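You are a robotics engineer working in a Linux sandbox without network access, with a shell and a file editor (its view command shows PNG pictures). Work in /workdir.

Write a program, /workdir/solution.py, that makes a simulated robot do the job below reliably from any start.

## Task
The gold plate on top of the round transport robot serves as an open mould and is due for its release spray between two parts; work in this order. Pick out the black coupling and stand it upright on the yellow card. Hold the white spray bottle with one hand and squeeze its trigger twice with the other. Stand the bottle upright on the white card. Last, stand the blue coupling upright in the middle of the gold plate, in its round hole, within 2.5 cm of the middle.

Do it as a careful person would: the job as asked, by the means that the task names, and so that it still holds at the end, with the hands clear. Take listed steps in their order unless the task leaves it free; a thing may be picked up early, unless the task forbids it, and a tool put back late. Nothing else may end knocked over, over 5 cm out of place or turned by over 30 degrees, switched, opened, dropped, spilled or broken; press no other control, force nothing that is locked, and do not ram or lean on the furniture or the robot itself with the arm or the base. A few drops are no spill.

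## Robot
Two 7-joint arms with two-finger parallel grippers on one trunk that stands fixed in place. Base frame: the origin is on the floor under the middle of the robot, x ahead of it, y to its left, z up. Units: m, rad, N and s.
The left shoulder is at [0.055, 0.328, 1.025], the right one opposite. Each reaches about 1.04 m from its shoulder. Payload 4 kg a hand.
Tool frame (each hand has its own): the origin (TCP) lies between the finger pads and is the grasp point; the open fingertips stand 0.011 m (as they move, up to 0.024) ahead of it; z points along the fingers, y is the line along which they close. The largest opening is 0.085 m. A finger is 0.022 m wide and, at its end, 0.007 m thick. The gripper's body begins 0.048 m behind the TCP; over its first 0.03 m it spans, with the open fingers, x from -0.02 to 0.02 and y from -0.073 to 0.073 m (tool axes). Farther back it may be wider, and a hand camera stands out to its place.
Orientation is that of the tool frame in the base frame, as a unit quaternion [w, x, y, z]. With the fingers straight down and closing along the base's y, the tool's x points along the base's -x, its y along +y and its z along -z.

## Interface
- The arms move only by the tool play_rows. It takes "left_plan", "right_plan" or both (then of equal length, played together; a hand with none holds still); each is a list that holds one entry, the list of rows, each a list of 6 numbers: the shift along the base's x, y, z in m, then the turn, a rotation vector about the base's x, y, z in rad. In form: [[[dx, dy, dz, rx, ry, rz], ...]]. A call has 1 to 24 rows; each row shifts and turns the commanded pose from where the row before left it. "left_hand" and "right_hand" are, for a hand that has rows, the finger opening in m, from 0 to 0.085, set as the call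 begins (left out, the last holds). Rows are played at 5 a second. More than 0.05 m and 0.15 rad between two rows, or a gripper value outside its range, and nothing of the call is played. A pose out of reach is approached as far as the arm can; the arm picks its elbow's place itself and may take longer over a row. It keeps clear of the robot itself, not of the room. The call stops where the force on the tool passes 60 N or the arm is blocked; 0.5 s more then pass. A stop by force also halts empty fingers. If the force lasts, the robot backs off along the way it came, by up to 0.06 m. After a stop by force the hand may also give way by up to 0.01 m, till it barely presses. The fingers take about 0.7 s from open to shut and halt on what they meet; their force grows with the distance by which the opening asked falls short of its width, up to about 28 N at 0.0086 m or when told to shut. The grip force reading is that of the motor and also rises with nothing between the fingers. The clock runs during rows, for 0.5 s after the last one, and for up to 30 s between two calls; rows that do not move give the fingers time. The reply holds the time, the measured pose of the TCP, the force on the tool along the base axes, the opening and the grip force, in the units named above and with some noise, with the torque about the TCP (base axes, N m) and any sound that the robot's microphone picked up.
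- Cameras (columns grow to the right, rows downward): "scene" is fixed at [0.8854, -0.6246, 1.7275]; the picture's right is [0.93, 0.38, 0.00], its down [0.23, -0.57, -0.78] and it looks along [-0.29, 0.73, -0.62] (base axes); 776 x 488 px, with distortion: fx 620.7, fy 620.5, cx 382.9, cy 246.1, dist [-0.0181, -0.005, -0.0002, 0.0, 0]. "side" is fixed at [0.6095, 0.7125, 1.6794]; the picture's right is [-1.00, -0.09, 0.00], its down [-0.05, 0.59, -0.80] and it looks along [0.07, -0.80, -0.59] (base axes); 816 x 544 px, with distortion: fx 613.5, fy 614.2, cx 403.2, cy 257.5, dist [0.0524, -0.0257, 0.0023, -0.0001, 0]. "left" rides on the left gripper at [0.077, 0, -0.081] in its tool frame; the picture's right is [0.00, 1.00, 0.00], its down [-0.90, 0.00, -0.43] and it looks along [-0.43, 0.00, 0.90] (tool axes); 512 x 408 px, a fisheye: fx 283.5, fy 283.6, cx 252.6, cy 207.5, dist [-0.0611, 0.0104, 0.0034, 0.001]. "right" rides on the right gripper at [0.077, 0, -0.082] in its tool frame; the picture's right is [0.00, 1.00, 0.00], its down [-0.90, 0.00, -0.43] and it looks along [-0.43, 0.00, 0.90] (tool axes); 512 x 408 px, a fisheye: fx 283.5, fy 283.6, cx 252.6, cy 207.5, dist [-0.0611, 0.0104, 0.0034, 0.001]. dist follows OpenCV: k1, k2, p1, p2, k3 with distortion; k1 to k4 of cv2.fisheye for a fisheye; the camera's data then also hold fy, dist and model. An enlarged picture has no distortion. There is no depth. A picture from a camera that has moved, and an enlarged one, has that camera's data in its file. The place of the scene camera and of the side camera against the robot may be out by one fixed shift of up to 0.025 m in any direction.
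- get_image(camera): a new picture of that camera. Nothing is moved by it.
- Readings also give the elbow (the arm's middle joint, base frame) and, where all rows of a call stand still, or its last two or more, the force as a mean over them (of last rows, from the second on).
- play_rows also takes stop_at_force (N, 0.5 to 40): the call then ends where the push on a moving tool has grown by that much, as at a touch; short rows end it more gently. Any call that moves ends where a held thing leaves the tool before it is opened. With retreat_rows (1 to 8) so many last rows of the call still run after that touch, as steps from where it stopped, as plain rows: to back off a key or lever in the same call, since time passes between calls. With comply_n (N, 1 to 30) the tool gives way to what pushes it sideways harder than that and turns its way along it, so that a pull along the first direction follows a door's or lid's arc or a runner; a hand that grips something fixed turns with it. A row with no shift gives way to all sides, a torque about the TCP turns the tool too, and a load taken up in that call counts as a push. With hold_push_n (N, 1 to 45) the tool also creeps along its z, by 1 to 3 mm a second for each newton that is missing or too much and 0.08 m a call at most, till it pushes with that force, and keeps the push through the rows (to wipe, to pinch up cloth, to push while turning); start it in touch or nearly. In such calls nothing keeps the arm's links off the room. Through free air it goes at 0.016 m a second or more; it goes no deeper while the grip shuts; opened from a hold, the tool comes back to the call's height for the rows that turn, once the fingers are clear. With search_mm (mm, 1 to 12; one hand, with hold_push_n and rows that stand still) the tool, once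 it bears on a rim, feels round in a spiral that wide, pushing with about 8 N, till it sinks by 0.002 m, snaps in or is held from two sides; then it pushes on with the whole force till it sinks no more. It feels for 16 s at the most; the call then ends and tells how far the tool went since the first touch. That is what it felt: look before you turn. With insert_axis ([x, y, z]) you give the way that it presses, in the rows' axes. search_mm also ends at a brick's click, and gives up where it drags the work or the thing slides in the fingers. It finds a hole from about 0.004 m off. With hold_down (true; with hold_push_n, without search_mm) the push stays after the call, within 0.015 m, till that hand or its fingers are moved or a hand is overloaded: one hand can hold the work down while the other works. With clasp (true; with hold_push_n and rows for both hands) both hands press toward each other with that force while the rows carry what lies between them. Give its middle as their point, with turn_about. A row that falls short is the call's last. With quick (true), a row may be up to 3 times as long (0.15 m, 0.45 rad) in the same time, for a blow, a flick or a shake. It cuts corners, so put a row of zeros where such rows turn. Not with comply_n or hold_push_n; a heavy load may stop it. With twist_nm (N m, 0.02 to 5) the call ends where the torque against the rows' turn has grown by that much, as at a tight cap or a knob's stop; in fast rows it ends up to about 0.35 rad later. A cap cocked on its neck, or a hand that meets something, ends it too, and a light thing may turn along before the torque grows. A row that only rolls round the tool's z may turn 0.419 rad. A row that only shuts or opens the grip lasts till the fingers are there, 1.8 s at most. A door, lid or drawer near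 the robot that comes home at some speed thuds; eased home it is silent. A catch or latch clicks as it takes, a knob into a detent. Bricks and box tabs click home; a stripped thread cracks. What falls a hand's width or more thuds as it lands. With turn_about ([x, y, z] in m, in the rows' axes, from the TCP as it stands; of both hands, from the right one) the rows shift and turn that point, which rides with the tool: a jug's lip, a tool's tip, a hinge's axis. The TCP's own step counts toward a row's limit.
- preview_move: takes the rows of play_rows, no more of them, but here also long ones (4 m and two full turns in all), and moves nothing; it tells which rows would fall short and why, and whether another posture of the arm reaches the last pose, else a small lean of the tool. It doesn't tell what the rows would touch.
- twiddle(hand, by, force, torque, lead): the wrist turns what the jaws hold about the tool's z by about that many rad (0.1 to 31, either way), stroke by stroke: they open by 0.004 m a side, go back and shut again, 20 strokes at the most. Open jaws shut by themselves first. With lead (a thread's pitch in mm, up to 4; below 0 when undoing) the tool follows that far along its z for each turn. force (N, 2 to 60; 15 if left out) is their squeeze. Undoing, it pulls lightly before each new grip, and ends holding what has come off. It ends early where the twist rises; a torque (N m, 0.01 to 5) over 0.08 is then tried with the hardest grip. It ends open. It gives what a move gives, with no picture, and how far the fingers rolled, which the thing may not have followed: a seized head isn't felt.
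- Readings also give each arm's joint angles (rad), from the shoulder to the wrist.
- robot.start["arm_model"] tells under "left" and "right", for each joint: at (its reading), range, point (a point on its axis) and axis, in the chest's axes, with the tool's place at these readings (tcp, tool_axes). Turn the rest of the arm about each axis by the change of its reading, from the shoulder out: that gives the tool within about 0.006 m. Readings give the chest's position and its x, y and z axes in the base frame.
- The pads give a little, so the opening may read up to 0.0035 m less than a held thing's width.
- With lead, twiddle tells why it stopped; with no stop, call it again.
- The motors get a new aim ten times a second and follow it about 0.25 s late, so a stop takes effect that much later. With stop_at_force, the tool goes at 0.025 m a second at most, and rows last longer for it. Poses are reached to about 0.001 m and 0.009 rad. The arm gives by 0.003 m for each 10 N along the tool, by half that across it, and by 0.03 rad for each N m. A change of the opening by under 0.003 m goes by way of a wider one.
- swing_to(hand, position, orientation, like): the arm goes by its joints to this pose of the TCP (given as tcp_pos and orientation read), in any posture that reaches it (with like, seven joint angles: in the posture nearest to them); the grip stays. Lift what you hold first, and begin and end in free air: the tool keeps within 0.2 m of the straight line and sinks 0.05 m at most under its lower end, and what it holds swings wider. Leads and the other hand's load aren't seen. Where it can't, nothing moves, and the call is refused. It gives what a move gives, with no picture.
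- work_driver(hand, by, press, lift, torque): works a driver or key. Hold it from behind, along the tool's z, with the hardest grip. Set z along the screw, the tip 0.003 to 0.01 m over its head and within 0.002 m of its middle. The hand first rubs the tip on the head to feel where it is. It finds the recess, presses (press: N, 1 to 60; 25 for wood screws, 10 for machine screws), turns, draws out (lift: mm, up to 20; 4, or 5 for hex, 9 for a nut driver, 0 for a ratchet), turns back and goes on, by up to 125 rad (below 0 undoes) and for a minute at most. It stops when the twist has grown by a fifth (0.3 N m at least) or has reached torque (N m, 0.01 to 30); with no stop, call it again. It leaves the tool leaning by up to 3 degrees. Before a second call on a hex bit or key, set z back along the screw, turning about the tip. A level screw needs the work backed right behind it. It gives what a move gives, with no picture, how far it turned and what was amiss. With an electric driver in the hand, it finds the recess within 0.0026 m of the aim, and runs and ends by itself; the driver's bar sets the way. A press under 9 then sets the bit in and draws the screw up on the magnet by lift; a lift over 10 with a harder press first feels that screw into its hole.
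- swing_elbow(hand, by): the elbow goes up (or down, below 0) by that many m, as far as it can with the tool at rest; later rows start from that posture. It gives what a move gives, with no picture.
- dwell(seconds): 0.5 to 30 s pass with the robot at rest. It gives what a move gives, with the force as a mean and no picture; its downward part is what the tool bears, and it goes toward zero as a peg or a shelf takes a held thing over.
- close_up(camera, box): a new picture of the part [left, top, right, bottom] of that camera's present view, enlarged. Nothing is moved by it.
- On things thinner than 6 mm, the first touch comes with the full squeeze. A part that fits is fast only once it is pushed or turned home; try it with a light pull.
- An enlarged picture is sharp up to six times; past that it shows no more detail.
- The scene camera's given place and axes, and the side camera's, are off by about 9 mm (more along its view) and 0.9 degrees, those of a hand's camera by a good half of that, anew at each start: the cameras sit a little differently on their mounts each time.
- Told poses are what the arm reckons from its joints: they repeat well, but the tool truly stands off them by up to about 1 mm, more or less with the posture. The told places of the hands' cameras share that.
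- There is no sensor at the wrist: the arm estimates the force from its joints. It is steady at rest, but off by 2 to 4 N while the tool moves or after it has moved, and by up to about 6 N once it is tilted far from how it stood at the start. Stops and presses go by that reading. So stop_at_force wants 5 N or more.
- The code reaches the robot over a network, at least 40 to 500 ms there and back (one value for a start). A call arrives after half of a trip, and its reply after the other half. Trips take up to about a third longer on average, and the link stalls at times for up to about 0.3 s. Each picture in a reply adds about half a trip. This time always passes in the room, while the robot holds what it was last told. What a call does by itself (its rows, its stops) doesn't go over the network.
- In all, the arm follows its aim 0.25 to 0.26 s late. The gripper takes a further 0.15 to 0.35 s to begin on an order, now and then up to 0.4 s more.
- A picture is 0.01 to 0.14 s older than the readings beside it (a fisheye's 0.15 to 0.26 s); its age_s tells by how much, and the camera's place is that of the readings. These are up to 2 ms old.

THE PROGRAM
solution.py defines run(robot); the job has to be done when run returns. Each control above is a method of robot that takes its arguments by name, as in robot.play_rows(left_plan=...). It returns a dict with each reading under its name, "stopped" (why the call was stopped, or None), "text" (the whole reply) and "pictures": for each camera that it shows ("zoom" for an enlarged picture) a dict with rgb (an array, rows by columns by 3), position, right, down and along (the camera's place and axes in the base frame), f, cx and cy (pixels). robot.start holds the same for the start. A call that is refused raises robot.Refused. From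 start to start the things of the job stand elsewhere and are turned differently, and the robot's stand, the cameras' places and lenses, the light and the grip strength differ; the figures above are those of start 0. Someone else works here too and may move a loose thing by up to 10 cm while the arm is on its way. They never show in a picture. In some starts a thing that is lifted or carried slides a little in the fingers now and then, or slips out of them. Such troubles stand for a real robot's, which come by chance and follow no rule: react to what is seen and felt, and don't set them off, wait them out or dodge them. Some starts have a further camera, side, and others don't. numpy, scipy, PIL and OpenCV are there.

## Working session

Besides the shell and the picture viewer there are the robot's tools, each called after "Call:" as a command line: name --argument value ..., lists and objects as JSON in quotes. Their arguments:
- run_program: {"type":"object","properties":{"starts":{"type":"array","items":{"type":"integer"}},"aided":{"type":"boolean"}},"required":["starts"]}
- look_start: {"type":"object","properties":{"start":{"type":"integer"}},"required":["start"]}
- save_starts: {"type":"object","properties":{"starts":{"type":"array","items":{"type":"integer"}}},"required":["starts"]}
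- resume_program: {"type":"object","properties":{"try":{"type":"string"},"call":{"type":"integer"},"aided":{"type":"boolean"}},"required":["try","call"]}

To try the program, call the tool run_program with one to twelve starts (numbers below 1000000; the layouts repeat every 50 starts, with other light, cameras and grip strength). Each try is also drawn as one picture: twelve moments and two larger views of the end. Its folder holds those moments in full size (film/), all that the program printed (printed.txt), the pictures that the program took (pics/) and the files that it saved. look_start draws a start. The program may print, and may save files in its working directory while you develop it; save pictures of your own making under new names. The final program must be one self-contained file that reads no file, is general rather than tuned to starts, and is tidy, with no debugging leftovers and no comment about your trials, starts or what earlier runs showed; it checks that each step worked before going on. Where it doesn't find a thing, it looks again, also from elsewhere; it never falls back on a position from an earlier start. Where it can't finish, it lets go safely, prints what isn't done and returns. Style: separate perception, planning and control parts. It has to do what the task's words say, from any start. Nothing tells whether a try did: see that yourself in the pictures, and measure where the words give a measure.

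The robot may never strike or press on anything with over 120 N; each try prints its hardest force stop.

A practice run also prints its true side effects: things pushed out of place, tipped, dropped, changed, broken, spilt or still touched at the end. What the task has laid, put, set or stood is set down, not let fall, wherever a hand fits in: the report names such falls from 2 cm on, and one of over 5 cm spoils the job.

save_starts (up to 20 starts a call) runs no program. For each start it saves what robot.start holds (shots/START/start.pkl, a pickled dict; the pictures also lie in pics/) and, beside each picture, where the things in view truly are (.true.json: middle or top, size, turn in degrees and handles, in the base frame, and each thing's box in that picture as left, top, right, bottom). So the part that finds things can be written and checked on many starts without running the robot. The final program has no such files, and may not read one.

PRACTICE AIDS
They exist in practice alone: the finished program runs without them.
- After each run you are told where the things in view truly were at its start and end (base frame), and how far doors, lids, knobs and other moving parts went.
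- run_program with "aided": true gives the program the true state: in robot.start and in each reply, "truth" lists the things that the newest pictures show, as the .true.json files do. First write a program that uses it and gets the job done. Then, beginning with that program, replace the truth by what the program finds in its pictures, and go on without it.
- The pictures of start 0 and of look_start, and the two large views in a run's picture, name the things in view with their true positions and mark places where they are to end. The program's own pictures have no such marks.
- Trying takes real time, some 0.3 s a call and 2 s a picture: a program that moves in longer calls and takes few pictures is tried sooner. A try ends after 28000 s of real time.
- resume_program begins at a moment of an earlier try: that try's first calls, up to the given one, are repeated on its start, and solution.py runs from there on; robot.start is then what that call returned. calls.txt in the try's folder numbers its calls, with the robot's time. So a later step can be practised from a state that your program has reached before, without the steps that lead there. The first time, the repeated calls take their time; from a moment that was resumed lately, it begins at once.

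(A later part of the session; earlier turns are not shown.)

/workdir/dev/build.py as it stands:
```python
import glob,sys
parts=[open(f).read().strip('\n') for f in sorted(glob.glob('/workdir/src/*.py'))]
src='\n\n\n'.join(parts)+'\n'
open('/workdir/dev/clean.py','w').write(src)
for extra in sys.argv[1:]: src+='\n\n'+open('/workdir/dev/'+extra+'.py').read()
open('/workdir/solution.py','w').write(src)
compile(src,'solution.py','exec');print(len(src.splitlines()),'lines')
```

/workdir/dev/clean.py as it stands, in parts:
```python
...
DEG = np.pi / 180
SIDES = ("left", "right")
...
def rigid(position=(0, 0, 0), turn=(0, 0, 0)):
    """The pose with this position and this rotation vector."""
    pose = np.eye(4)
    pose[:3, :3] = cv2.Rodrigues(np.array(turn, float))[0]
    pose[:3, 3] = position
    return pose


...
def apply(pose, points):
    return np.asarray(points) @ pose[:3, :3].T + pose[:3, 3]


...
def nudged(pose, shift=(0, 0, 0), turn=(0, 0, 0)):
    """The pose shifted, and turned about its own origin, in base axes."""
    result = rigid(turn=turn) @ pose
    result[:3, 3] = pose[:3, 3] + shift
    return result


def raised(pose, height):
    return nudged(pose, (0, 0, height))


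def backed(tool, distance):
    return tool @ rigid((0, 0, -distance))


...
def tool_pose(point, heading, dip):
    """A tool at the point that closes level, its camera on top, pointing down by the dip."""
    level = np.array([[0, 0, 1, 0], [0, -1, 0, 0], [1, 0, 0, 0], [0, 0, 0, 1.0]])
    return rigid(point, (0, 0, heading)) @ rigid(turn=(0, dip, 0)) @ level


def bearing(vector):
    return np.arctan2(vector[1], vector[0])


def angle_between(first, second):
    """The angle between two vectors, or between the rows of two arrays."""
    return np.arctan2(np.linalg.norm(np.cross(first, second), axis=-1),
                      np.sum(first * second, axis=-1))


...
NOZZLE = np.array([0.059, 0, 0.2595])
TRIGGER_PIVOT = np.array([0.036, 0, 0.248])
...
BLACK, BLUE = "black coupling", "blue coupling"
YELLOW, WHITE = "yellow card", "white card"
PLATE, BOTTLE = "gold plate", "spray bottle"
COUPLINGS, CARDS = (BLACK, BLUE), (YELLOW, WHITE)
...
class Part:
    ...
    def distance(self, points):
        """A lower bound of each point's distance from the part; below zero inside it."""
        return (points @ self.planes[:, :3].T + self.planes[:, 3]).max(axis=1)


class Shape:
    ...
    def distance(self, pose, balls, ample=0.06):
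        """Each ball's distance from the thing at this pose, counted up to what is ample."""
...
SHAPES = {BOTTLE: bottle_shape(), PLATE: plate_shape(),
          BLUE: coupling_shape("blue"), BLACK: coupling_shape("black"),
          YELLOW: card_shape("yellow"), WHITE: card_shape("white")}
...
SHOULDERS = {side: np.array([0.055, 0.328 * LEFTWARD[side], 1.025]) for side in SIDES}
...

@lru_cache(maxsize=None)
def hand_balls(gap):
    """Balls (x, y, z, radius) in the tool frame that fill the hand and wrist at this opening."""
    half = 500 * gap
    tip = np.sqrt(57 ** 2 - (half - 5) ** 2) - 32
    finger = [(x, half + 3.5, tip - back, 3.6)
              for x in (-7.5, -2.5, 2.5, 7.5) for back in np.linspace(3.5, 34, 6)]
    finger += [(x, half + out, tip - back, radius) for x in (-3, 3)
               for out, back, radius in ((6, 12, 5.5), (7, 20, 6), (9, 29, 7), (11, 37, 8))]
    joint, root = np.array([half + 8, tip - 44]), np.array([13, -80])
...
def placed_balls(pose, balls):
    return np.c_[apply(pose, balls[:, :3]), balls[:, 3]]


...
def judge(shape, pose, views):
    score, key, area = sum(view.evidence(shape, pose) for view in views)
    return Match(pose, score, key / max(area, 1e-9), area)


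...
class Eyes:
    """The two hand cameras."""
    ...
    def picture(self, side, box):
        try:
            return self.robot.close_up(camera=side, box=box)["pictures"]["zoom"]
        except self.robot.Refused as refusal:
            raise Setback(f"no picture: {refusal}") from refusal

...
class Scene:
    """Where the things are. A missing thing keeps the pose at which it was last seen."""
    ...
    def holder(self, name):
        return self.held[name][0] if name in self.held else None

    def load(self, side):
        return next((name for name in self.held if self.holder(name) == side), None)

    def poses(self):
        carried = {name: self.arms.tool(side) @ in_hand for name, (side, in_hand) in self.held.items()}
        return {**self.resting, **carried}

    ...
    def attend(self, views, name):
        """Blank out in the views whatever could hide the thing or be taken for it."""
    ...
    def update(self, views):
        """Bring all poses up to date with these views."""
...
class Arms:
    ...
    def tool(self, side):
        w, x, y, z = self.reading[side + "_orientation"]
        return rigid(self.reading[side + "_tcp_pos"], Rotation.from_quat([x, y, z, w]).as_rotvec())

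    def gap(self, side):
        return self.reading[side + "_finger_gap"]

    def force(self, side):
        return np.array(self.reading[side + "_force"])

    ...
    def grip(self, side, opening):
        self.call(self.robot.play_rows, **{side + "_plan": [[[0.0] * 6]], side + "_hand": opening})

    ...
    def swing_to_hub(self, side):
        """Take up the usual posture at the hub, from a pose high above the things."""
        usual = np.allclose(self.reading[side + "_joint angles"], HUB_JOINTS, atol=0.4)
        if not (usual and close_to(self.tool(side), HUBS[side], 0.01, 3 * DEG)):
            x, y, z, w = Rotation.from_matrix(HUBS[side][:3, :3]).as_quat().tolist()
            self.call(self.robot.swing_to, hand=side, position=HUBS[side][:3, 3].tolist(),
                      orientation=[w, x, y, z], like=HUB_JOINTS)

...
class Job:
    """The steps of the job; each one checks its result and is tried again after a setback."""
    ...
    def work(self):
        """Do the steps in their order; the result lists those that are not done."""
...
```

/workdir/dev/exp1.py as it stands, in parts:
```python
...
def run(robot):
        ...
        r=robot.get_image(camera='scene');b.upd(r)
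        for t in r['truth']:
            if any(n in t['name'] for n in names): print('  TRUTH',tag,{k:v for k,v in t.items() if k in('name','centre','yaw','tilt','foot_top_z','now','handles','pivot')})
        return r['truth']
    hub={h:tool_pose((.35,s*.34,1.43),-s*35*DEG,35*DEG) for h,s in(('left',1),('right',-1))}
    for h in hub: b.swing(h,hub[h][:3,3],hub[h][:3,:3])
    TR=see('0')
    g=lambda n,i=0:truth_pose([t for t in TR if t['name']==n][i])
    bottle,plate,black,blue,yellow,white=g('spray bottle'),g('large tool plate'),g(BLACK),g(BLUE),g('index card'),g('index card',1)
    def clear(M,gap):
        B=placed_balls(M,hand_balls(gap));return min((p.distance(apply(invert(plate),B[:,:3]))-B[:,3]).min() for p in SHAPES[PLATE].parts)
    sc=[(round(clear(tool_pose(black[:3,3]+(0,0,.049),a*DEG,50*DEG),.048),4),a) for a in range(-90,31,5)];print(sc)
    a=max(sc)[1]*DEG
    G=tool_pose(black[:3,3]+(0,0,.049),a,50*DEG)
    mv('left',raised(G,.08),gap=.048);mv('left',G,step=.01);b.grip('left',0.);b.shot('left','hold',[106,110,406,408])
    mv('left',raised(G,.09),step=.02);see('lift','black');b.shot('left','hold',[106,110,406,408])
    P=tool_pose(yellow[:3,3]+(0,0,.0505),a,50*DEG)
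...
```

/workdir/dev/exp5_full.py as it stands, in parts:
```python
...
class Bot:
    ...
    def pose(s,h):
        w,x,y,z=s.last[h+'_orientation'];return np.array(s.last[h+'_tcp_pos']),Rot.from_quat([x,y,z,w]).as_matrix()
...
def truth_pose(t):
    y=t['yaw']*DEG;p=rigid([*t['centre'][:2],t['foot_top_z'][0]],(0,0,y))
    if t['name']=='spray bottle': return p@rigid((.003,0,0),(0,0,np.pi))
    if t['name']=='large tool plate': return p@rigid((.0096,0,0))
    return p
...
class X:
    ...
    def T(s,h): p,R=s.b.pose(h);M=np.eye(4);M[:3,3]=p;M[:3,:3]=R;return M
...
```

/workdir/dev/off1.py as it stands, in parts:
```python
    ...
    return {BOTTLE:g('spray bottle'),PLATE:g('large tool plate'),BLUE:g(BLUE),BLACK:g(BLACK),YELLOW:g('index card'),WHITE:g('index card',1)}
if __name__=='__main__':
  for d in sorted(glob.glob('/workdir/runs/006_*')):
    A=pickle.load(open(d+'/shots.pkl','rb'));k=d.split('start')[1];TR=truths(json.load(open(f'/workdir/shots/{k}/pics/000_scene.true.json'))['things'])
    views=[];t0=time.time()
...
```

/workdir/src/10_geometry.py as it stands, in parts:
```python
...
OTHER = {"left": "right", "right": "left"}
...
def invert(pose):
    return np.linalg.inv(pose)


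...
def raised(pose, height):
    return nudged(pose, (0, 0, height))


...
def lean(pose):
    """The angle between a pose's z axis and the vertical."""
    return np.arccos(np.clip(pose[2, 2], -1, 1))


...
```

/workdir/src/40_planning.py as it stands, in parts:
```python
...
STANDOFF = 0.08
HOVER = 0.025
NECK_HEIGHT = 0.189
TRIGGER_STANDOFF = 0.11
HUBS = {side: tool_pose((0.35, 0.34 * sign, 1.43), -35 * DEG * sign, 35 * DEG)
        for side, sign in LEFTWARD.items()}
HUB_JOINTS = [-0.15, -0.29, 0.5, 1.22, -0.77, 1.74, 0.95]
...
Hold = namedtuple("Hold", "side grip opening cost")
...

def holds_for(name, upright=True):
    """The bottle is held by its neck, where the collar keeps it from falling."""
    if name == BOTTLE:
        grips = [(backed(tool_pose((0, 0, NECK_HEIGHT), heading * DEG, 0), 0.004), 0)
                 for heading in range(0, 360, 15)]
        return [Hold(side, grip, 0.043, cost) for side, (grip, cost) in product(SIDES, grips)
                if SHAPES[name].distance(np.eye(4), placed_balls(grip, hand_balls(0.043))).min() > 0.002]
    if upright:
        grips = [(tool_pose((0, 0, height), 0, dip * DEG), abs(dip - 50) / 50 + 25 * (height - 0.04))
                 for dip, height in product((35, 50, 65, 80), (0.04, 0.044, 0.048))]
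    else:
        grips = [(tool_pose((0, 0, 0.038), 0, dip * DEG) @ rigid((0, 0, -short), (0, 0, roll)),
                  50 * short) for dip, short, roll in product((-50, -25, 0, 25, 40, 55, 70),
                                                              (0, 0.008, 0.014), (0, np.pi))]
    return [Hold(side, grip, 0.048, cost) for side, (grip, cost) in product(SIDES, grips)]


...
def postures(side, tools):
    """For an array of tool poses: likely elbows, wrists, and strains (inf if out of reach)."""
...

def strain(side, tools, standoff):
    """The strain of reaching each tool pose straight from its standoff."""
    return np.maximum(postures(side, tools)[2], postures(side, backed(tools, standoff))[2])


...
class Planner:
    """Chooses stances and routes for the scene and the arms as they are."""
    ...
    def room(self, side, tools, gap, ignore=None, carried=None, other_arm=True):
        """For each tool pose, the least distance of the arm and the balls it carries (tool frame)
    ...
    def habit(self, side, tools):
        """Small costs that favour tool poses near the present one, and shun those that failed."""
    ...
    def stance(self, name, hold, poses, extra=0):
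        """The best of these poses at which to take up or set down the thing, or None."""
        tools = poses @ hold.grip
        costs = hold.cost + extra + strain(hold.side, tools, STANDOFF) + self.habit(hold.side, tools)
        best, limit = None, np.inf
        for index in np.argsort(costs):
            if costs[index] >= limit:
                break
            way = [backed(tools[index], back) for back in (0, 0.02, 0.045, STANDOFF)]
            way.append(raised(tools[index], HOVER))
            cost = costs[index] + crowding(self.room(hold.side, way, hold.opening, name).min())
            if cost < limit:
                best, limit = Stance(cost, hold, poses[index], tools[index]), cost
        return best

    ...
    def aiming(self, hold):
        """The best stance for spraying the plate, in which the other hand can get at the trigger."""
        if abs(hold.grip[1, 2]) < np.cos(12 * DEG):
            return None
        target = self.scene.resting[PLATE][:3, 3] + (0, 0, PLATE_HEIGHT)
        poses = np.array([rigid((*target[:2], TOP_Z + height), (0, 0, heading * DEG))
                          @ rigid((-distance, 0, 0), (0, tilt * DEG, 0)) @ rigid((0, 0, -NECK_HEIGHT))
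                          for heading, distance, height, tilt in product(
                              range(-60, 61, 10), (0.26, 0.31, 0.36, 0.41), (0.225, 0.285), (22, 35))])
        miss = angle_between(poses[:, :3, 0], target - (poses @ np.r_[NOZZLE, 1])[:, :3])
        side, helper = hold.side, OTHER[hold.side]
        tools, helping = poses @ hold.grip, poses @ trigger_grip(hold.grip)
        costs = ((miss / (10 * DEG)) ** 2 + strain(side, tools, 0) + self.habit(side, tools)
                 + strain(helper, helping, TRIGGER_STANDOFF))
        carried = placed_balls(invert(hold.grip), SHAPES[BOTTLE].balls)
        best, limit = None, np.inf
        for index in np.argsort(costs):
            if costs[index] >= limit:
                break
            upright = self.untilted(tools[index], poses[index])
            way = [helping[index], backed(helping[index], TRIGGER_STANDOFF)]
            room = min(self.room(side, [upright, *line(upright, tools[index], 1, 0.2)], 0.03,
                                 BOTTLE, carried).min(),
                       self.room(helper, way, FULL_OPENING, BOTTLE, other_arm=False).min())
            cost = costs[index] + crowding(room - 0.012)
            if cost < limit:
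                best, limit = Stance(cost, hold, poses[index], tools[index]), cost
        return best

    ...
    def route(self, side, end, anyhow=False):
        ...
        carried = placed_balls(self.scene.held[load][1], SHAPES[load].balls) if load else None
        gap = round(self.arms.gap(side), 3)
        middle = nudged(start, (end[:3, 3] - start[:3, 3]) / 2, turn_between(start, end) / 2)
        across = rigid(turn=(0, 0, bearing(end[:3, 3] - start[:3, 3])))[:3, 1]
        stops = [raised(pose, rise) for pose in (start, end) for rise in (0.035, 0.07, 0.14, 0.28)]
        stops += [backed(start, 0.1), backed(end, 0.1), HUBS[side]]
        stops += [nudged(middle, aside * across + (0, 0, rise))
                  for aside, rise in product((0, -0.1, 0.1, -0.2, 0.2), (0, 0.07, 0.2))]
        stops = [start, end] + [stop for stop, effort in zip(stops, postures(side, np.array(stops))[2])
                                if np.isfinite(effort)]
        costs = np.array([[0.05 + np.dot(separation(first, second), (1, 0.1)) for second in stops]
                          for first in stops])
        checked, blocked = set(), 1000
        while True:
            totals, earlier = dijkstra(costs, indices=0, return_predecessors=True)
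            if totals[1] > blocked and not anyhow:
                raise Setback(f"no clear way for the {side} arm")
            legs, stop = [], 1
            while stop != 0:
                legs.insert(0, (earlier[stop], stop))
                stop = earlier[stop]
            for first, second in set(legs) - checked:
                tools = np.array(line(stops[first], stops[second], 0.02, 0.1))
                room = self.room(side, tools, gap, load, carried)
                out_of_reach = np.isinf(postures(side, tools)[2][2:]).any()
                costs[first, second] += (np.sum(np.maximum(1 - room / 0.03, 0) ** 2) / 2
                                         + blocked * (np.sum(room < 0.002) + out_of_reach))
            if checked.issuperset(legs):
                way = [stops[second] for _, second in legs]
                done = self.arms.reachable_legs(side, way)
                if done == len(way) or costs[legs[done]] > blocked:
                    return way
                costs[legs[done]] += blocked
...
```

```bash
cd /workdir && python3 - <<'EOF'
p='/workdir/src/40_planning.py';s=open(p).read()
a=s.index('def holds_for(');b=s.index('    if upright:')
s=s[:a]+'''@lru_cache(maxsize=None)
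def holds_for(name, upright=True):
    """The bottle is held by its neck, where the collar keeps it from falling."""
    if name == BOTTLE:
        grips = [(backed(tool_pose((0, 0, NECK_HEIGHT), sign * heading * DEG, 0), 0.004),
                  1.5 * (heading in (105, 165))) for sign in (1, -1)
                 for heading in (0, 15, 30, 45, 60, 75, 90, 105, 165, 180)]
        return [Hold(side, grip, 0.043, cost) for side, (grip, cost) in product(SIDES, grips[:-1])]
'''+s[b:]
open(p,'w').write(s)
EOF
cat > dev/mock.py <<'EOF'
"""kinematic mock: tests the flow and the planner on true layouts"""
import sys,json,time,pickle,io,contextlib
exec(open('/workdir/dev/clean.py').read())
def truth_pose(t):
    y=t['yaw']*DEG;p=rigid([*t['centre'][:2],t['foot_top_z'][0]],(0,0,y))
    if t['name']=='spray bottle': return p@rigid((.003,0,0),(0,0,np.pi))
    if t['name']=='large tool plate': return p@rigid((.0096,0,0))
    return p
def truths(T):
    g=lambda n,i=0:truth_pose([t for t in T if t['name']==n][i])
    return {BOTTLE:g('spray bottle'),PLATE:g('large tool plate'),BLUE:g(BLUE),BLACK:g(BLACK),YELLOW:g('index card'),WHITE:g('index card',1)}
class Mock:
    class Refused(Exception): pass
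    def __init__(s):
        s.T={h:HUBS[h].copy() for h in SIDES};s.g={h:.085 for h in SIDES};s.start=s.rd();s.rows=0
    def rd(s):
        r=dict(stopped=None,text='')
        for h in SIDES:
            x,y,z,w=Rotation.from_matrix(s.T[h][:3,:3]).as_quat()
            r.update({h+'_tcp_pos':s.T[h][:3,3].copy(),h+'_orientation':[w,x,y,z],h+'_finger_gap':s.g[h],h+'_force':[0,0,0],h+'_elbow':postures(h,s.T[h][None])[0][0],h+'_joint angles':HUB_JOINTS})
        return r
    def play_rows(s,**k):
        for h in SIDES:
            for r in k.get(h+'_plan',[[]])[0]: s.T[h]=nudged(s.T[h],r[:3],r[3:]);s.rows+=1
            if h+'_hand' in k: s.g[h]=k[h+'_hand'] or .03
        return s.rd()
    def dwell(s,**k): return s.rd()
    swing_elbow=dwell
    def swing_to(s,hand,**k): s.T[hand]=HUBS[hand].copy();return s.rd()
    def preview_move(s,**k): return {}
Eyes.calibrate=lambda *a:None;Eyes.views=lambda *a:[];Scene.examine=lambda *a:None;Scene.trigger_angle=lambda s,v:20*DEG if next(flip) else 0;Scene.update=lambda *a:None
import itertools
def desc(st):
    z=st.tool[:3,2];return f"{st.hold.side[0]}{bearing(z)/DEG:.0f}/{-np.arcsin(z[2])/DEG:.0f}{'' if st.tool[2,0]>-.1 else 'u'}({st.cost:.1f})"
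log=[]
_ci=Job.close_in
def ci(s,name,pick): log.append('\n   '*0+name[:3]+':'+desc(pick));_ci(s,name,pick)
Job.close_in=ci
_as=Job.attempt_stance
def att(s,st,mv):
    s.last=st;_as(s,st,mv)
Job.attempt_stance=att
_lv=Scene.leave
def lv(s,name,pose): log.append('>'+desc(J.last));_lv(s,name,pose)
Scene.leave=lv
_aq=Job.aim_and_squeeze
def aq(s):
    _aq(s);st=s.last;t=s.scene.resting[PLATE][:3,3]+(0,0,.028)-apply(st.pose,NOZZLE);log.append(f'aim{desc(st)} d{np.linalg.norm(t):.2f} miss{angle_between(t,st.pose[:3,0])/DEG:.0f}')
Job.aim_and_squeeze=aq
def trial(k,change=None):
    global J,flip
    flip=itertools.cycle([0,1,0,1,0]);log.clear()
    TR=truths(json.load(open(f'/workdir/shots/{k}/pics/000_scene.true.json'))['things'])
    if change: change(TR)
    R=Mock();J=Job(R);J.scene.resting=TR;J.scene.missing=set();J.scene.top=np.array(TOPS.get(k,(np.mean([p[0,3] for p in TR.values()])+.05,0.)));J.ATTEMPTS=2
    t=time.time();u=J.work();print(k,f'{time.time()-t:.0f}s rows{R.rows}',' '.join(log),u or '',flush=True)
TOPS={}
if __name__=='__main__':
    for k in map(int,sys.argv[1:]): trial(k)
EOF
python3 dev/build.py && export OMP_NUM_THREADS=1 OPENBLAS_NUM_THREADS=1 && (timeout 550 python3 dev/mock.py $(seq 0 19) > dev/m1.txt 2>&1 & timeout 550 python3 dev/mock.py $(seq 20 39) > dev/m2.txt 2>&1; wait; cat dev/m1.txt dev/m2.txt)
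```

```text
1607 lines
Setback: no clear way for the right arm.
Setback: no clear way for the right arm.
0 5s rows402 bla:r50/35(6.0) >r52/35(0.1) spr:l-37/-0(1.3) >l-0/0(0.9) spr:r15/-0(0.1) aimr100/0(1.7) d0.39 miss0 >r74/0(0.7) blu:r22/50(0.3) >r30/50(0.1) ['stand the blue coupling on the gold plate']
1 3s rows334 bla:l-5/50(5.2) >l-4/50(0.2) spr:r33/-0(0.5) aimr90/0(1.3) d0.39 miss0 >r4/0(1.4) blu:l-21/50(0.4) >l-5/50(5.0) 
2 3s rows333 bla:l-5/50(5.1) >l-5/50(0.2) spr:l0/-0(0.2) aiml-80/-0(1.5) d0.39 miss0 >l-61/-0(0.2) blu:l-25/50(0.4) >l-5/50(4.9) 
3 3s rows356 bla:l-5/50(5.0) >l-5/50(0.2) spr:r28/-0(0.1) aimr100/-0(1.5) d0.39 miss0 >r-19/-0(0.5) blu:l-28/50(0.3) >l-5/50(4.8) 
4 2s rows327 bla:l-5/50(4.9) >l-7/50(0.2) spr:r-2/-0(0.7) aimr100/-0(1.6) d0.39 miss0 >r56/-0(0.9) blu:l-36/50(0.4) >l-5/50(4.7) 
5 3s rows426 bla:l-5/50(4.9) >l-14/50(0.2) spr:r53/-0(0.2) >r-15/0(0.1) spr:l-30/-0(0.3) aiml-80/0(1.8) d0.35 miss4 >l-93/0(1.1) blu:l-29/50(0.4) >l-5/50(4.7) 
6 3s rows404 bla:l-5/50(5.0) >l-12/50(0.2) spr:r7/-0(0.3) >r60/-0(0.3) spr:r-30/-0(0.3) aimr100/-0(1.6) d0.39 miss0 >r64/-0(0.5) blu:l-31/50(0.4) >l-5/50(4.8) 
7 2s rows327 bla:l-5/50(5.0) >l-2/50(0.2) spr:l-17/-0(0.2) aiml-70/-0(1.4) d0.39 miss0 >l-82/-0(1.0) blu:l-25/50(0.5) >l-5/50(4.8) 
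8 2s rows340 bla:l-5/50(4.9) >l-14/50(0.2) spr:r3/-0(1.1) aimr90/0(1.9) d0.39 miss0 >r-13/-0(0.4) blu:l-20/50(0.3) >l-5/50(4.7) 
9 3s rows344 bla:r40/50(4.9) >r40/50(0.2) spr:r52/-0(0.6) aimr90/-0(2.6) d0.31 miss10 >r70/-0(0.9) blu:l-26/50(0.3) >l-70/50(4.8) 
10 5s rows405 bla:l-5/50(4.9) >l-5/50(0.2) spr:r-16/-0(0.2) >r60/0(0.3) spr:r-30/-0(0.3) aimr90/-0(2.8) d0.31 miss10 >r65/-0(0.9) blu:l-24/50(0.4) >l-5/50(4.7) 
11 5s rows406 bla:l-5/50(4.9) >l-23/50(0.2) spr:r-25/-0(0.2) >r60/0(0.3) spr:r-30/-0(0.3) aimr90/0(2.4) d0.35 miss4 >r56/0(1.6) blu:l-29/50(0.4) >l-5/50(4.7) 
12 4s rows419 bla:l-5/50(4.9) >l-7/50(0.2) spr:r37/-0(0.1) >r-15/-0(0.3) spr:r45/-0(0.2) aimr100/-0(1.5) d0.39 miss0 >r54/-0(1.0) blu:l-26/50(0.4) >l-5/50(4.7) 
13 3s rows363 bla:l-5/50(4.9) >l-26/50(0.2) spr:l-15/-0(0.1) aiml-100/0(1.9) d0.35 miss4 >l-33/0(0.5) blu:l-31/50(0.4) >l-5/50(4.7) 
14 6s rows428 bla:r40/50(4.9) >r40/50(0.1) spr:r32/-0(0.2) >r15/0(0.1) spr:l0/-0(0.1) aiml-100/0(3.7) d0.39 miss11 >l-98/0(0.7) blu:l-26/50(0.4) >l-70/50(4.8) 
15 3s rows334 bla:l-5/50(5.0) >l-5/50(0.2) spr:r66/-0(0.8) aimr90/0(1.4) d0.39 miss0 >r64/-0(1.2) blu:l-11/50(0.5) >l-5/50(4.9) 
16 3s rows408 bla:l-5/50(5.0) >l-3/50(0.1) spr:r55/-0(0.3) >r-15/0(0.1) spr:l-30/-0(0.2) aiml-80/-0(1.4) d0.39 miss0 >l-100/-0(1.3) blu:l-59/50(0.5) >l-5/50(4.9) 
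17 4s rows423 bla:l-5/50(4.9) >l-8/50(0.2) spr:r46/-0(0.2) >r-45/0(0.3) spr:l-45/-0(0.1) aiml-90/-0(1.4) d0.39 miss0 >l-3/-0(0.6) blu:l-24/50(0.4) >l-5/50(4.7) 
18 3s rows332 bla:l-5/50(4.9) >l-5/50(0.2) spr:r66/-0(1.5) aimr90/0(1.6) d0.35 miss4 >r89/0(0.7) blu:l-31/50(0.4) >l-5/50(4.7) 
19 3s rows328 bla:l-5/50(4.9) >l-5/50(0.2) spr:l-63/-0(0.2) aiml-90/0(1.3) d0.39 miss0 >l-81/0(1.8) blu:l-12/50(0.7) >l-5/50(4.7) 
20 4s rows332 bla:l-5/50(4.9) >l-5/50(0.2) spr:r-62/-0(2.1) aimr100/0(2.3) d0.35 miss4 >r66/0(0.7) blu:l-25/50(0.4) >l-5/50(4.7) 
21 4s rows352 bla:r40/50(4.9) >r40/50(0.2) spr:l-15/-0(0.4) aiml-90/0(2.7) d0.31 miss10 >l-87/-0(0.3) blu:l-27/50(0.3) >l-70/50(4.8) 
22 4s rows414 bla:l-5/50(5.3) >l-8/50(0.2) spr:r46/-0(0.3) >r-15/0(0.2) spr:l-45/-0(0.1) aiml-90/-0(1.4) d0.39 miss0 >l-51/0(0.1) blu:l-28/50(0.4) >l-5/50(5.1) 
23 3s rows356 bla:l-5/50(4.9) >l-18/50(0.2) spr:l-47/-0(0.1) aiml-100/0(1.7) d0.35 miss4 >l-96/0(0.5) blu:l-22/50(0.3) >l-5/50(4.7) 
Setback: no clear way for the left arm.
24 4s rows427 bla:l-5/50(5.3) >l-8/50(0.1) spr:l-47/-0(1.1) >l-30/-0(0.4) spr:r-15/-0(0.2) aimr90/-0(1.5) d0.39 miss0 >r-18/-0(0.3) blu:l-27/50(0.4) >l-5/50(5.1) 
25 2s rows346 bla:l-5/50(4.9) >l-5/50(0.2) spr:r-63/-0(1.9) aimr90/0(2.0) d0.35 miss4 >r55/0(0.6) blu:l-13/50(0.4) >l-5/50(4.7) 
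26 2s rows357 bla:l-5/50(4.9) >l-5/50(0.2) spr:l-33/-0(1.2) aiml-80/-0(1.7) d0.35 miss4 >l-0/0(0.9) blu:l-18/50(0.4) >l-5/50(4.7) 
27 3s rows341 bla:l-5/50(4.9) >l-12/50(0.2) spr:l-49/-0(0.1) aiml-90/-0(1.9) d0.35 miss4 >l-21/-0(0.6) blu:l-20/50(0.5) >l-5/50(4.7) 
28 2s rows332 bla:l-5/50(4.9) >l-5/50(0.1) spr:r-28/-0(0.2) aimr100/0(1.8) d0.39 miss0 >r71/-0(0.3) blu:l-19/50(0.4) >l-5/50(4.7) 
29 4s rows321 bla:l-5/50(4.9) >l-9/50(0.2) spr:r26/-0(0.5) aimr100/0(1.8) d0.35 miss4 >r67/0(0.5) blu:l-32/50(0.4) >l-5/50(4.7) 
30 2s rows330 bla:l-5/50(5.5) >l-3/50(0.1) spr:r-22/-0(0.2) aimr90/-0(1.5) d0.39 miss0 >r70/-0(0.3) blu:l-22/50(0.4) >l-5/50(5.3) 
31 4s rows406 bla:l-5/50(4.9) >l-5/50(0.2) spr:r56/-0(0.4) >r-30/0(0.2) spr:l-60/-0(0.1) aiml-90/0(2.4) d0.35 miss4 >l-95/0(1.0) blu:l-23/50(0.4) >l-5/50(4.7) 
32 4s rows413 bla:l-70/50(5.2) >l-50/50(0.2) spr:r42/-0(0.3) >r-15/-0(0.1) spr:r45/-0(0.2) aimr100/0(2.1) d0.35 miss4 >r73/0(0.9) blu:l-20/50(0.4) >l40/50(4.9) 
33 3s rows328 bla:l-5/50(4.9) >l-5/50(0.2) spr:r11/-0(0.3) aimr90/0(2.2) d0.35 miss4 >r65/0(0.8) blu:l-23/50(0.4) >l-5/50(4.7) 
34 2s rows333 bla:l-5/50(5.6) >l-9/50(0.2) spr:r72/-0(0.9) aimr90/0(1.3) d0.39 miss0 >r91/0(1.1) blu:l-22/50(0.3) >l-5/50(5.4) 
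35 2s rows324 bla:l-5/50(5.4) >l-3/50(0.2) spr:r49/-0(0.3) aimr90/0(1.3) d0.39 miss0 >r68/0(0.5) blu:l-24/50(0.3) >l-5/50(5.2) 
36 2s rows334 bla:l-5/50(4.9) >l-8/50(0.1) spr:r-50/-0(0.7) aimr90/0(1.8) d0.35 miss4 >r69/0(1.2) blu:l-26/50(0.4) >l-5/50(4.7) 
37 4s rows330 bla:l-5/50(4.9) >l-5/50(0.2) spr:l-67/-0(0.2) aiml-90/0(1.9) d0.35 miss4 >l-87/0(0.7) blu:l-23/50(0.4) >l-5/50(4.7) 
38 3s rows418 bla:l-5/50(5.0) >l-8/50(0.2) spr:r38/-0(0.2) >r-0/-0(0.1) spr:r45/-0(0.2) aimr100/0(1.4) d0.39 miss0 >r-22/0(0.5) blu:l-26/50(0.4) >l-5/50(4.9) 
39 4s rows424 bla:l-5/50(4.9) >l-8/50(0.2) spr:r46/-0(0.2) >r-0/0(0.1) spr:r45/-0(0.2) aimr90/0(1.8) d0.39 miss0 >r47/0(0.3) blu:l-32/50(0.4) >l-5/50(4.7) 
```

```bash
cd /workdir && cat > /tmp/d.py <<'EOF'
import sys;sys.path.insert(0,'/workdir/dev')
import mock
from mock import *
_r=Planner.route
def r(s,side,end,anyhow=False):
    try: return _r(s,side,end,anyhow)
    except Setback:
        load=s.scene.load(side);carried = placed_balls(s.scene.held[load][1], SHAPES[load].balls) if load else None
        T=np.array([s.arms.tool(side),end,raised(end,.035)]);print(load,T[:,:3,3].round(3),s.room(side,T,.03,load,carried),s.room(side,T,.03,load),postures(side,T)[2]);raise
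Planner.route=r
trial(0);trial(24)
EOF
python3 /tmp/d.py
```

```text
blue coupling [[0.567 0.028 1.113]
 [0.764 0.097 1.141]
 [0.764 0.097 1.176]] [0.06       0.01030834 0.0175914 ] [0.06       0.01030834 0.0175914 ] [0.04655738        inf        inf]
Setback: no clear way for the right arm.
blue coupling [[0.567 0.028 1.113]
 [0.764 0.097 1.141]
 [0.764 0.097 1.176]] [0.06       0.01030834 0.0175914 ] [0.06       0.01030834 0.0175914 ] [0.04655738        inf        inf]
Setback: no clear way for the right arm.
0 3s rows402 bla:r50/35(6.0) >r52/35(0.1) spr:l-37/-0(1.3) >l-0/0(0.9) spr:r15/-0(0.1) aimr100/0(1.7) d0.39 miss0 >r74/0(0.7) blu:r22/50(0.3) >r30/50(0.1) ['stand the blue coupling on the gold plate']
spray bottle [[ 0.887 -0.114  1.254]
 [ 0.873 -0.218  1.254]
 [ 0.873 -0.218  1.289]] [0.03327147 0.06       0.06      ] [0.06 0.06 0.06] [1.18311004        inf        inf]
Setback: no clear way for the left arm.
24 3s rows427 bla:l-5/50(5.3) >l-8/50(0.1) spr:l-47/-0(1.1) >l-30/-0(0.4) spr:r-15/-0(0.2) aimr90/-0(1.5) d0.39 miss0 >r-18/-0(0.3) blu:l-27/50(0.4) >l-5/50(5.1) 
```

```bash
cd /workdir && python3 - <<'EOF'
p='/workdir/src/10_geometry.py';s=open(p).read()
s=s.replace("    return nudged(pose, (0, 0, height))","    return rigid((0, 0, height)) @ pose")
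open(p,'w').write(s)
p='/workdir/src/40_planning.py';s=open(p).read()
s=s.replace('''def strain(side, tools, standoff):
    """The strain of reaching each tool pose straight from its standoff."""
    return np.maximum(postures(side, tools)[2], postures(side, backed(tools, standoff))[2])
''','''def strain(side, *tools):
    """For arrays of tool poses of equal length, the highest strain at each index."""
    return np.max([postures(side, poses)[2] for poses in tools], axis=0)
''')
s=s.replace('''        costs = hold.cost + extra + strain(hold.side, tools, STANDOFF) + self.habit(hold.side, tools)
''','''        costs = (hold.cost + extra + self.habit(hold.side, tools)
                 + strain(hold.side, tools, backed(tools, STANDOFF), raised(tools, 2 * HOVER)))
''')
s=s.replace("strain(side, tools, 0) +","strain(side, tools) +").replace("strain(helper, helping, TRIGGER_STANDOFF))","strain(helper, helping, backed(helping, TRIGGER_STANDOFF)))")
s=s.replace('''        stops = [start, end] + [stop for stop, effort in zip(stops, postures(side, np.array(stops))[2])
                                if np.isfinite(effort)]''','''        stops = [start, end, *np.array(stops)[np.isfinite(strain(side, np.array(stops)))]]''')
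s=s.replace("np.isinf(postures(side, tools)[2][2:]).any()","np.isinf(strain(side, tools)[2:]).any()")
open(p,'w').write(s)
EOF
cat > dev/spy.py <<'EOF'
# ---- development add-on ----
import pickle as _pk, time as _tm, traceback as _tb
_L=open('log.txt','w');_S=dict(truth=None,job=None,n=0,looks=[])
def _log(*a): print(f"[{_S['job'].arms.reading['time']:6.1f}]",*a,file=_L,flush=True)
def _tp(t):
    y=t['yaw']*DEG;p=rigid([*t['centre'][:2],t['foot_top_z'][0]],(0,0,y))
    return p@rigid((.0096,0,0)) if t['name']=='large tool plate' else p
def _err(name,pose):
    T=_S['truth']
    if not T: return ''
    key={PLATE:'large tool plate',YELLOW:'index card',WHITE:'index card'}.get(name,name)
    c=[t for t in T if t['name']==key]
    if not c: return ''
    t=min(c,key=lambda t:np.linalg.norm(np.array(t['centre'])-pose[:3,3]))
    if name in COUPLINGS:
        e=(apply(pose,(0,0,.0275))-t['centre'])*1e3;return f"e{e[0]:+.0f},{e[1]:+.0f},{e[2]:+.0f} lean{lean(pose)/DEG:.0f}/{t['tilt']}"
    if name==BOTTLE:
        g=[t for t in T if t['name']=='spray bottle trigger']
        if not g: return ''
        e=(apply(pose,TRIGGER_PIVOT)-g[0]['pivot'])*1e3;return f"e{e[0]:+.0f},{e[1]:+.0f},{e[2]:+.0f} ax{angle_between(pose[:3,1],np.array(g[0]['axis']))/DEG:.0f} lean{lean(pose)/DEG:.0f}/{t['tilt']} trig{g[0]['now']}"
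    q=_tp(t);e=(pose-q)[:3,3]*1e3;per=SHAPES[name].period;a=(bearing(pose[:3,0])-bearing(q[:3,0])+per/2)%per-per/2
    return f"e{e[0]:+.0f},{e[1]:+.0f},{a/DEG:+.0f}"
def _pic(s,side,box):
    r=s.robot.close_up(camera=side,box=box);_S['n']+=1
    if r.get('truth'): _S['truth']=list({t['name']+str(np.round(t['centre'],2) if 'card' in t['name'] else ''):t for t in (_S['truth'] or [])+r['truth']}.values())
    p=r['pictures']['zoom'];p['n']=_S['n'];return p
Eyes.picture=_pic
def _wrap(cls,name,before=None,after=None):
    f=getattr(cls,name)
    def g(*a,**k):
        if before: before(*a,**k)
        t=_tm.process_time()
        try: r=f(*a,**k)
        except Setback as e:
            if not getattr(e,'_l',0): e._l=1;_log('!! SETBACK in',name,e)
            raise
        if after: after(r,_tm.process_time()-t,*a,**k)
        return r
    setattr(cls,name,g)
def _keep(kind):
    def k(s,*a):
        views=a[-1];_S['looks'].append(dict(kind=kind,arg=a[0] if len(a)>1 else None,views=[(v.side,{k:x for k,x in v.picture.items() if k!='rgb'},v.pose,v.arms) for v in views],resting=dict(s.resting),held=dict(s.held),missing=set(s.missing),top=s.top,greys=dict(s.greys),reading={k:v for k,v in s.arms.reading.items() if k.startswith(('left_','right_'))},truth=_S['truth']))
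    return k
def _upd(r,dt,s,views):
    _log(f"look#{len(_S['looks'])-1} pics{[v.picture['n'] for v in views]} {dt:.1f}s missing{sorted(s.missing)}")
    for n,p in s.poses().items():
        s.attend(views,n);m=judge(SHAPES[n],p,views);print(f"      {n:15s}{'H' if n in s.held else ' '} {p[:3,3].round(3)} a{m.agreement:.2f} seen{m.seen*1e4:.0f} {_err(n,p)}",file=_L,flush=True)
    _S['truth']=None
_wrap(Scene,'update',_keep('update'),_upd)
_wrap(Scene,'examine',_keep('examine'),lambda r,dt,s,n,v:_log(f"examine {n} {s.resting[n][:3,3].round(3)} axis{s.resting[n][:3,2].round(2)} {dt:.1f}s"))
def _trg(r,dt,s,v):
    _log(f"trigger {r/DEG:.0f} pics{[x.picture['n'] for x in v]} grip{(invert(s.held[BOTTLE][1])[:3,3]*1e3).round(1)} clicks{s.arms.clicks} {_err(BOTTLE,s.poses()[BOTTLE])} F{s.arms.force(OTHER[s.holder(BOTTLE)])@s.poses()[BOTTLE][:3,0]:.1f}");_S['truth']=None
_wrap(Scene,'trigger_angle',_keep('trigger'),_trg)
def _d(st):
    if not st: return '-'
    z=st.tool[:3,2];return f"{st.hold.side} {st.tool[:3,3].round(3)} h{bearing(z)/DEG:.0f} dip{-np.arcsin(z[2])/DEG:.0f} x{st.tool[2,0]:.1f} grip{(st.hold.grip[:3,3]*1e3).round(0)} c{st.cost:.1f}"
_wrap(Planner,'pick',None,lambda r,dt,s,n,p:_log('pick',n,_d(r[0]),'| park',_d(r[1]),f'{dt:.1f}s'))
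_wrap(Planner,'route',None,lambda r,dt,s,side,end,anyhow=False:_log('route',side,[p[:3,3].round(2).tolist() for p in r],f'{dt:.1f}s'))
def _rd(side):
    a=_S['job'].arms;return f"{a.tool(side)[:3,3].round(3)} gap{a.gap(side)} f{a.reading[side+'_gripper_force']} F{a.reading[side+'_force']} q{np.round(a.reading[side+'_joint angles'],1)} stop:{a.reading['stopped']}"
_wrap(Arms,'grip',None,lambda r,dt,s,side,o:_log('grip',side,o,_rd(side)))
_wrap(Arms,'go',None,lambda r,dt,s,side,t,p,**k:_log('  at',side,_rd(side)))
_wrap(Arms,'lower',None,lambda r,dt,s,side,t:_log(f'lower {r*1e3:.1f}',_rd(side)))
_wrap(Arms,'reachable_legs',None,lambda r,dt,s,side,way:r<len(way) and _log('!! preview short',r,len(way)))
_wrap(Arms,'swing_to_hub',None,lambda r,dt,s,side:_log('hub',side,_rd(side)))
_wrap(Eyes,'calibrate',None,lambda r,dt,s,side:dt>.05 and _log('calibrate',side,side in s.corrections))
for _n in ('grasp','set_down','fetch','place','spray','locate','recover','check_loads','squeeze','put_aside'): _wrap(Job,_n)
def run(robot):
    job=_S['job']=Job(robot);t=_tm.process_time()
    try: undone=job.work()
    except Exception: _log(_tb.format_exc());raise
    finally: _pk.dump(_S['looks'],open('looks.pkl','wb'))
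    print('undone',undone,'regrasps',job.regrasps,'clicks',job.arms.clicks,'pics',_S['n'],f'cpu{_tm.process_time()-t:.0f}')
EOF
python3 dev/build.py spy && export OMP_NUM_THREADS=1 && python3 dev/mock.py 0 24; df -h /workdir | tail -1
```

```text
1682 lines
0 13s rows422 bla:r50/35(6.3) >r52/35(0.1) spr:l-22/-0(1.2) >l-15/-0(1.2) spr:r-15/-0(0.6) aimr100/-0(1.8) d0.39 miss0 >r74/-0(0.7) blu:l-28/50(0.3) >l20/50(30.7) 
24 4s rows427 bla:l-5/50(5.9) >l-8/50(0.1) spr:l-47/-0(1.5) >l-15/-0(0.6) spr:r-0/-0(0.1) aimr90/-0(1.5) d0.39 miss0 >r-18/-0(0.3) blu:l-27/50(0.4) >l-5/50(5.7) 
/dev/vda        252G  2.3G   79G   3% /
```

Call:
run_program --starts '[0]' --aided true

```text
start 0: the program ran to its end; ended at 44 s after 59 calls; force stops 0; side effects: none; picture: runs/013_start0/film.png
truly, at the start (base frame, m): black coupling middle [0.764, 0.097, 1.075], turned 0.0 degrees; index card middle [0.48, 0.15, 1.041], turned -48.0 degrees; spray bottle middle [0.955, -0.002, 1.175], turned 68.0 degrees; spray bottle trigger middle [0.941, -0.036, 1.265], turned to -0.0 degrees (shut 0.0, open 20.0); index card middle [0.57, -0.173, 1.041], turned 174.0 degrees; blue coupling middle [0.567, 0.028, 1.067], turned -88.0 degrees; large tool plate middle [0.755, 0.1, 1.07], turned -20.0 degrees; load booking button middle [0.437, 0.326, 0.835], slid to -0.0 (shut 0.0, open 0.004); transport robot power switch middle [0.488, 0.377, 0.835], turned to 90.0 degrees (shut 0.0, open 90.0)
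truly, at the end (base frame, m): black coupling middle [0.764, 0.097, 1.075], turned 0.0 degrees; index card middle [0.48, 0.15, 1.041], turned -48.0 degrees; spray bottle middle [0.955, -0.002, 1.175], turned 68.0 degrees; spray bottle trigger middle [0.941, -0.036, 1.265], turned to -0.0 degrees (shut 0.0, open 20.0); index card middle [0.57, -0.173, 1.041], turned 174.0 degrees; blue coupling middle [0.567, 0.028, 1.067], turned -88.0 degrees; large tool plate middle [0.755, 0.1, 1.07], turned -20.0 degrees
truly, parts that move: spray bottle trigger turns from 0 (shut) to 20 (open) degrees: -0 at the start, -0 to -0 on the way, -0 at the end; load booking button slides from 0 (shut) to 4 (open) mm: -0 at the start, -0 to -0 on the way, -0 at the end; transport robot power switch turns from 0 (shut) to 90 (open) degrees: 90 at the start, 90 to 90 on the way, 90 at the end
Setback: the left arm fell short.
Setback: the left arm fell short.
Setback: the left arm fell short.
Setback: the left arm fell short.
Setback: the left arm fell short.
Setback: the left arm fell short.
Setback: the left arm fell short.
Setback: the left arm fell short.
Setback: the left arm fell short.
Setback: the left arm fell short.
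Setback: the left arm fell short.
Setback: the left arm fell short.
Setback: the left arm fell short.
Setback: the left arm fell short.
Setback: the left arm fell short.
Setback: the left arm fell short.
Setback: the left arm fell short.
Setback: the left arm fell short.
Setback: the left arm fell short.
Setback: the left arm fell short.
undone ['stand the black coupling on the yellow card', 'squeeze the trigger twice', 'stand the spray bottle on the white card', 'stand the blue coupling on the gold plate'] regrasps 0 clicks 0 pics 0 cpu1
```

```bash
cd /workdir && head -8 runs/013_start0/log.txt; head -5 runs/013_start0/calls.txt; ls runs/013_start0; python3 - <<'EOF'
import sys;sys.path.insert(0,'dev')
from clean import *
for z in (1.13,1.2,1.25,1.28,1.33):
  for x in (.374,.33,.28):
    T=tool_pose((x,.335,z),0,90*DEG);e,w,s=postures('left',T[None]);print(z,x,np.linalg.norm(w[0]-SHOULDERS['left']).round(3),s.round(1),end=' | ')
  print()
EOF
cat dev/exp1.py | head -20
```

```text
[   4.2] !! SETBACK in go the left arm fell short
[   4.2] !! preview short 0 1
[   4.2] route left [[0.35, 0.34, 1.43]] 0.0s
[   6.4] !! SETBACK in go the left arm fell short
[   6.4] !! preview short 0 1
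[   6.4] route left [[0.35, 0.34, 1.43]] 0.0s
[   8.5] !! SETBACK in go the left arm fell short
[   8.5] !! preview short 0 1
1 2.8 s play_rows
2 4.2 s play_rows
3 4.5 s preview_move
4 5.4 s play_rows
5 6.4 s play_rows
calls.txt
film
film.png
log.txt
looks.pkl
pics
printed.txt
solution.py
1.13 0.374 0.523 [0.3] | 1.13 0.33 0.498 [0.3] | 1.13 0.28 0.472 [0.3] | 
1.2 0.374 0.581 [1.2] | 1.2 0.33 0.558 [1.2] | 1.2 0.28 0.535 [1.3] | 
1.25 0.374 0.623 [2.6] | 1.25 0.33 0.602 [2.6] | 1.25 0.28 0.58 [inf] | 
1.28 0.374 0.649 [inf] | 1.28 0.33 0.628 [inf] | 1.28 0.28 0.608 [inf] | 
1.33 0.374 0.693 [inf] | 1.33 0.33 0.674 [inf] | 1.33 0.28 0.655 [inf] | 
def truth_pose(t):
    y=t['yaw']*DEG;p=rigid([*t['centre'][:2],t['foot_top_z'][0]],(0,0,y))
    if t['name']=='spray bottle': return p@rigid((.003,0,0),(0,0,np.pi))
    if t['name']=='large tool plate': return p@rigid((.0096,0,0))
    return p
def run(robot):
    b=Bot(robot)
    def T(h): p,R=b.pose(h);M=np.eye(4);M[:3,3]=p;M[:3,:3]=R;return M
    def mv(h,M,**k):
        b.move(h,M[:3,3],M[:3,:3],**k)
        print('   elbow',b.last[h+'_elbow'],[l for l in b.last['text'].split('\n') if 'sound' in l or 'hear' in l])
    def see(tag,*names):
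        r=robot.get_image(camera='scene');b.upd(r)
        for t in r['truth']:
            if any(n in t['name'] for n in names): print('  TRUTH',tag,{k:v for k,v in t.items() if k in('name','centre','yaw','tilt','foot_top_z','now','handles','pivot')})
        return r['truth']
    hub={h:tool_pose((.35,s*.34,1.43),-s*35*DEG,35*DEG) for h,s in(('left',1),('right',-1))}
    for h in hub: b.swing(h,hub[h][:3,3],hub[h][:3,:3])
    TR=see('0')
    g=lambda n,i=0:truth_pose([t for t in TR if t['name']==n][i])
```

```bash
cd /workdir && python3 - <<'EOF'
import sys;sys.path.insert(0,'dev')
from clean import *
hs=list(range(-120,151,10));print(' '*14,' '.join(f'{h:4d}' for h in hs))
for op in (.048,.04):
 for dip in (20,35,50,65,80):
  for z in (.048,.052):
    row=[]
    for h in hs:
      T=tool_pose((0,0,.008+z),h*DEG,dip*DEG);b=np.vstack([placed_balls(t,hand_balls(op)) for t in [backed(T,k) for k in (0,.02,.045,.08)]+[raised(T,.025)]])
      row.append(SHAPES[PLATE].distance(np.eye(4),b).min()*1e3)
    print(op,dip,z,' '.join(f'{r:4.0f}' for r in row))
import json
for k in range(40):
  t=[t for t in json.load(open(f'shots/{k}/pics/000_scene.true.json'))['things'] if 'plate' in t['name']][0]
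  if t['yaw']!=-65: print(k,t['centre'],t['yaw'])
EOF
```

```text
               -120 -110 -100  -90  -80  -70  -60  -50  -40  -30  -20  -10    0   10   20   30   40   50   60   70   80   90  100  110  120  130  140  150
0.048 20 0.048   -9   -9   -9   -6   -0    2    0   -4  -10   -8   -7   -7   -6   -9   -6   -6   -6   -3   -3   -2   -2   -7   -9   -9   -9   -9   -9   -9
0.048 20 0.052   -7   -5   -5   -5   -0    3    1   -3   -7   -7   -6   -6   -5   -5   -5   -5   -3    0    0    0   -0   -5   -7   -5   -5   -5   -5   -5
0.048 35 0.048   -2   -2   -1   -1   -1    5    5   -1   -2   -7   -5   -5   -2   -2   -2   -2    1    1    4    5   -1   -1   -2   -2   -2   -2   -2   -2
0.048 35 0.052   -1    2    3    3    3    6    6    2    0   -4   -4   -3   -1   -1    1    2    2    1    5    6    3    3    2   -0   -1    1    2    2
0.048 50 0.048    1    3    3    5    5    5    6    6    3   -2   -2   -3   -2    0    1    1    2    3    6    5    5    5    3    2    0    2    2    3
0.048 50 0.052    2    3    3    5    7    9    7    8    4    2    1    1   -0    1    2    1    2    3    6    9    7    5    3    3    2    2    3    3
0.048 65 0.048    4    4    4    5    5    5    5    5    5    4    3   -0   -0    1    1    2    3    5    5    5    5    5    4    4    4    4    3    4
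0.048 65 0.052    5    4    4    5    6    8    9    9    7    7    4    3    1    2    2    2    3    5    9    8    6    5    4    4    5    5    4    6
0.048 80 0.048    5    5    5    5    5    5    5    5    5    5    4    2    0    1    1    4    5    5    5    5    5    5    5    5    5    5    5    5
0.048 80 0.052    7    6    6    6    7    7    9    9    8    7    6    4    1    2    2    4    6    9    9    7    7    6    6    6    7    8    6    6
0.04 20 0.048   -9   -9   -7   -2    1    2   -2   -6   -9   -8   -8   -3   -6   -9   -6   -8   -7   -3   -3   -2   -3   -7   -8   -9   -9   -9   -9   -9
0.04 20 0.052   -7   -7   -5   -2    2    3   -1   -5   -7   -5   -5   -2   -5   -5   -5   -4   -3    0    0    0   -2   -4   -5   -5   -5   -5   -5   -5
0.04 35 0.048   -2   -2   -2   -2    3    7    4   -2   -2   -4   -2   -2   -2   -2   -2   -1    3    4    4    7    3   -2   -2   -2   -2   -2   -2   -2
0.04 35 0.052   -1    2    2    2    3    8    5    2    0   -3   -1   -1    2    2    2    2    4    4    4    8    3    2    2    2    2    2    2    2
0.04 50 0.048    1    4    4    4    4    5    5    5    2   -1   -0   -0    1    4    4    5    5    5    5    5    4    4    4    4    4    4    4    4
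0.04 50 0.052    2    7    8    8    8    8    9    8    3    1    1    1    2    5    6    5    6    5    6    8    8    8    8    5    5    5    6    5
0.04 65 0.048    4    4    4    4    4    4    4    4    4    3    2    2    1    3    4    4    4    4    4    4    4    4    4    4    4    4    4    4
0.04 65 0.052    6    8    8    8    8    8    8    8    8    6    6    3    2    5    6    6    7    7    8    8    8    8    8    8    7    7    7    7
0.04 80 0.048    4    4    4    4    4    4    4    4    4    4    4    4    3    3    4    4    4    4    4    4    4    4    4    4    4    4    4    4
0.04 80 0.052    8    8    8    8    8    8    8    8    8    8    8    5    4    5    5    6    8    8    8    8    8    8    8    8    8    8    8    8
0 [0.755, 0.1, 1.07] -20.0
9 [0.607, -0.009, 1.07] -20.0
14 [0.577, 0.05, 1.07] -20.0
21 [0.607, 0.008, 1.07] -20.0
32 [0.657, 0.181, 1.07] -20.0
```

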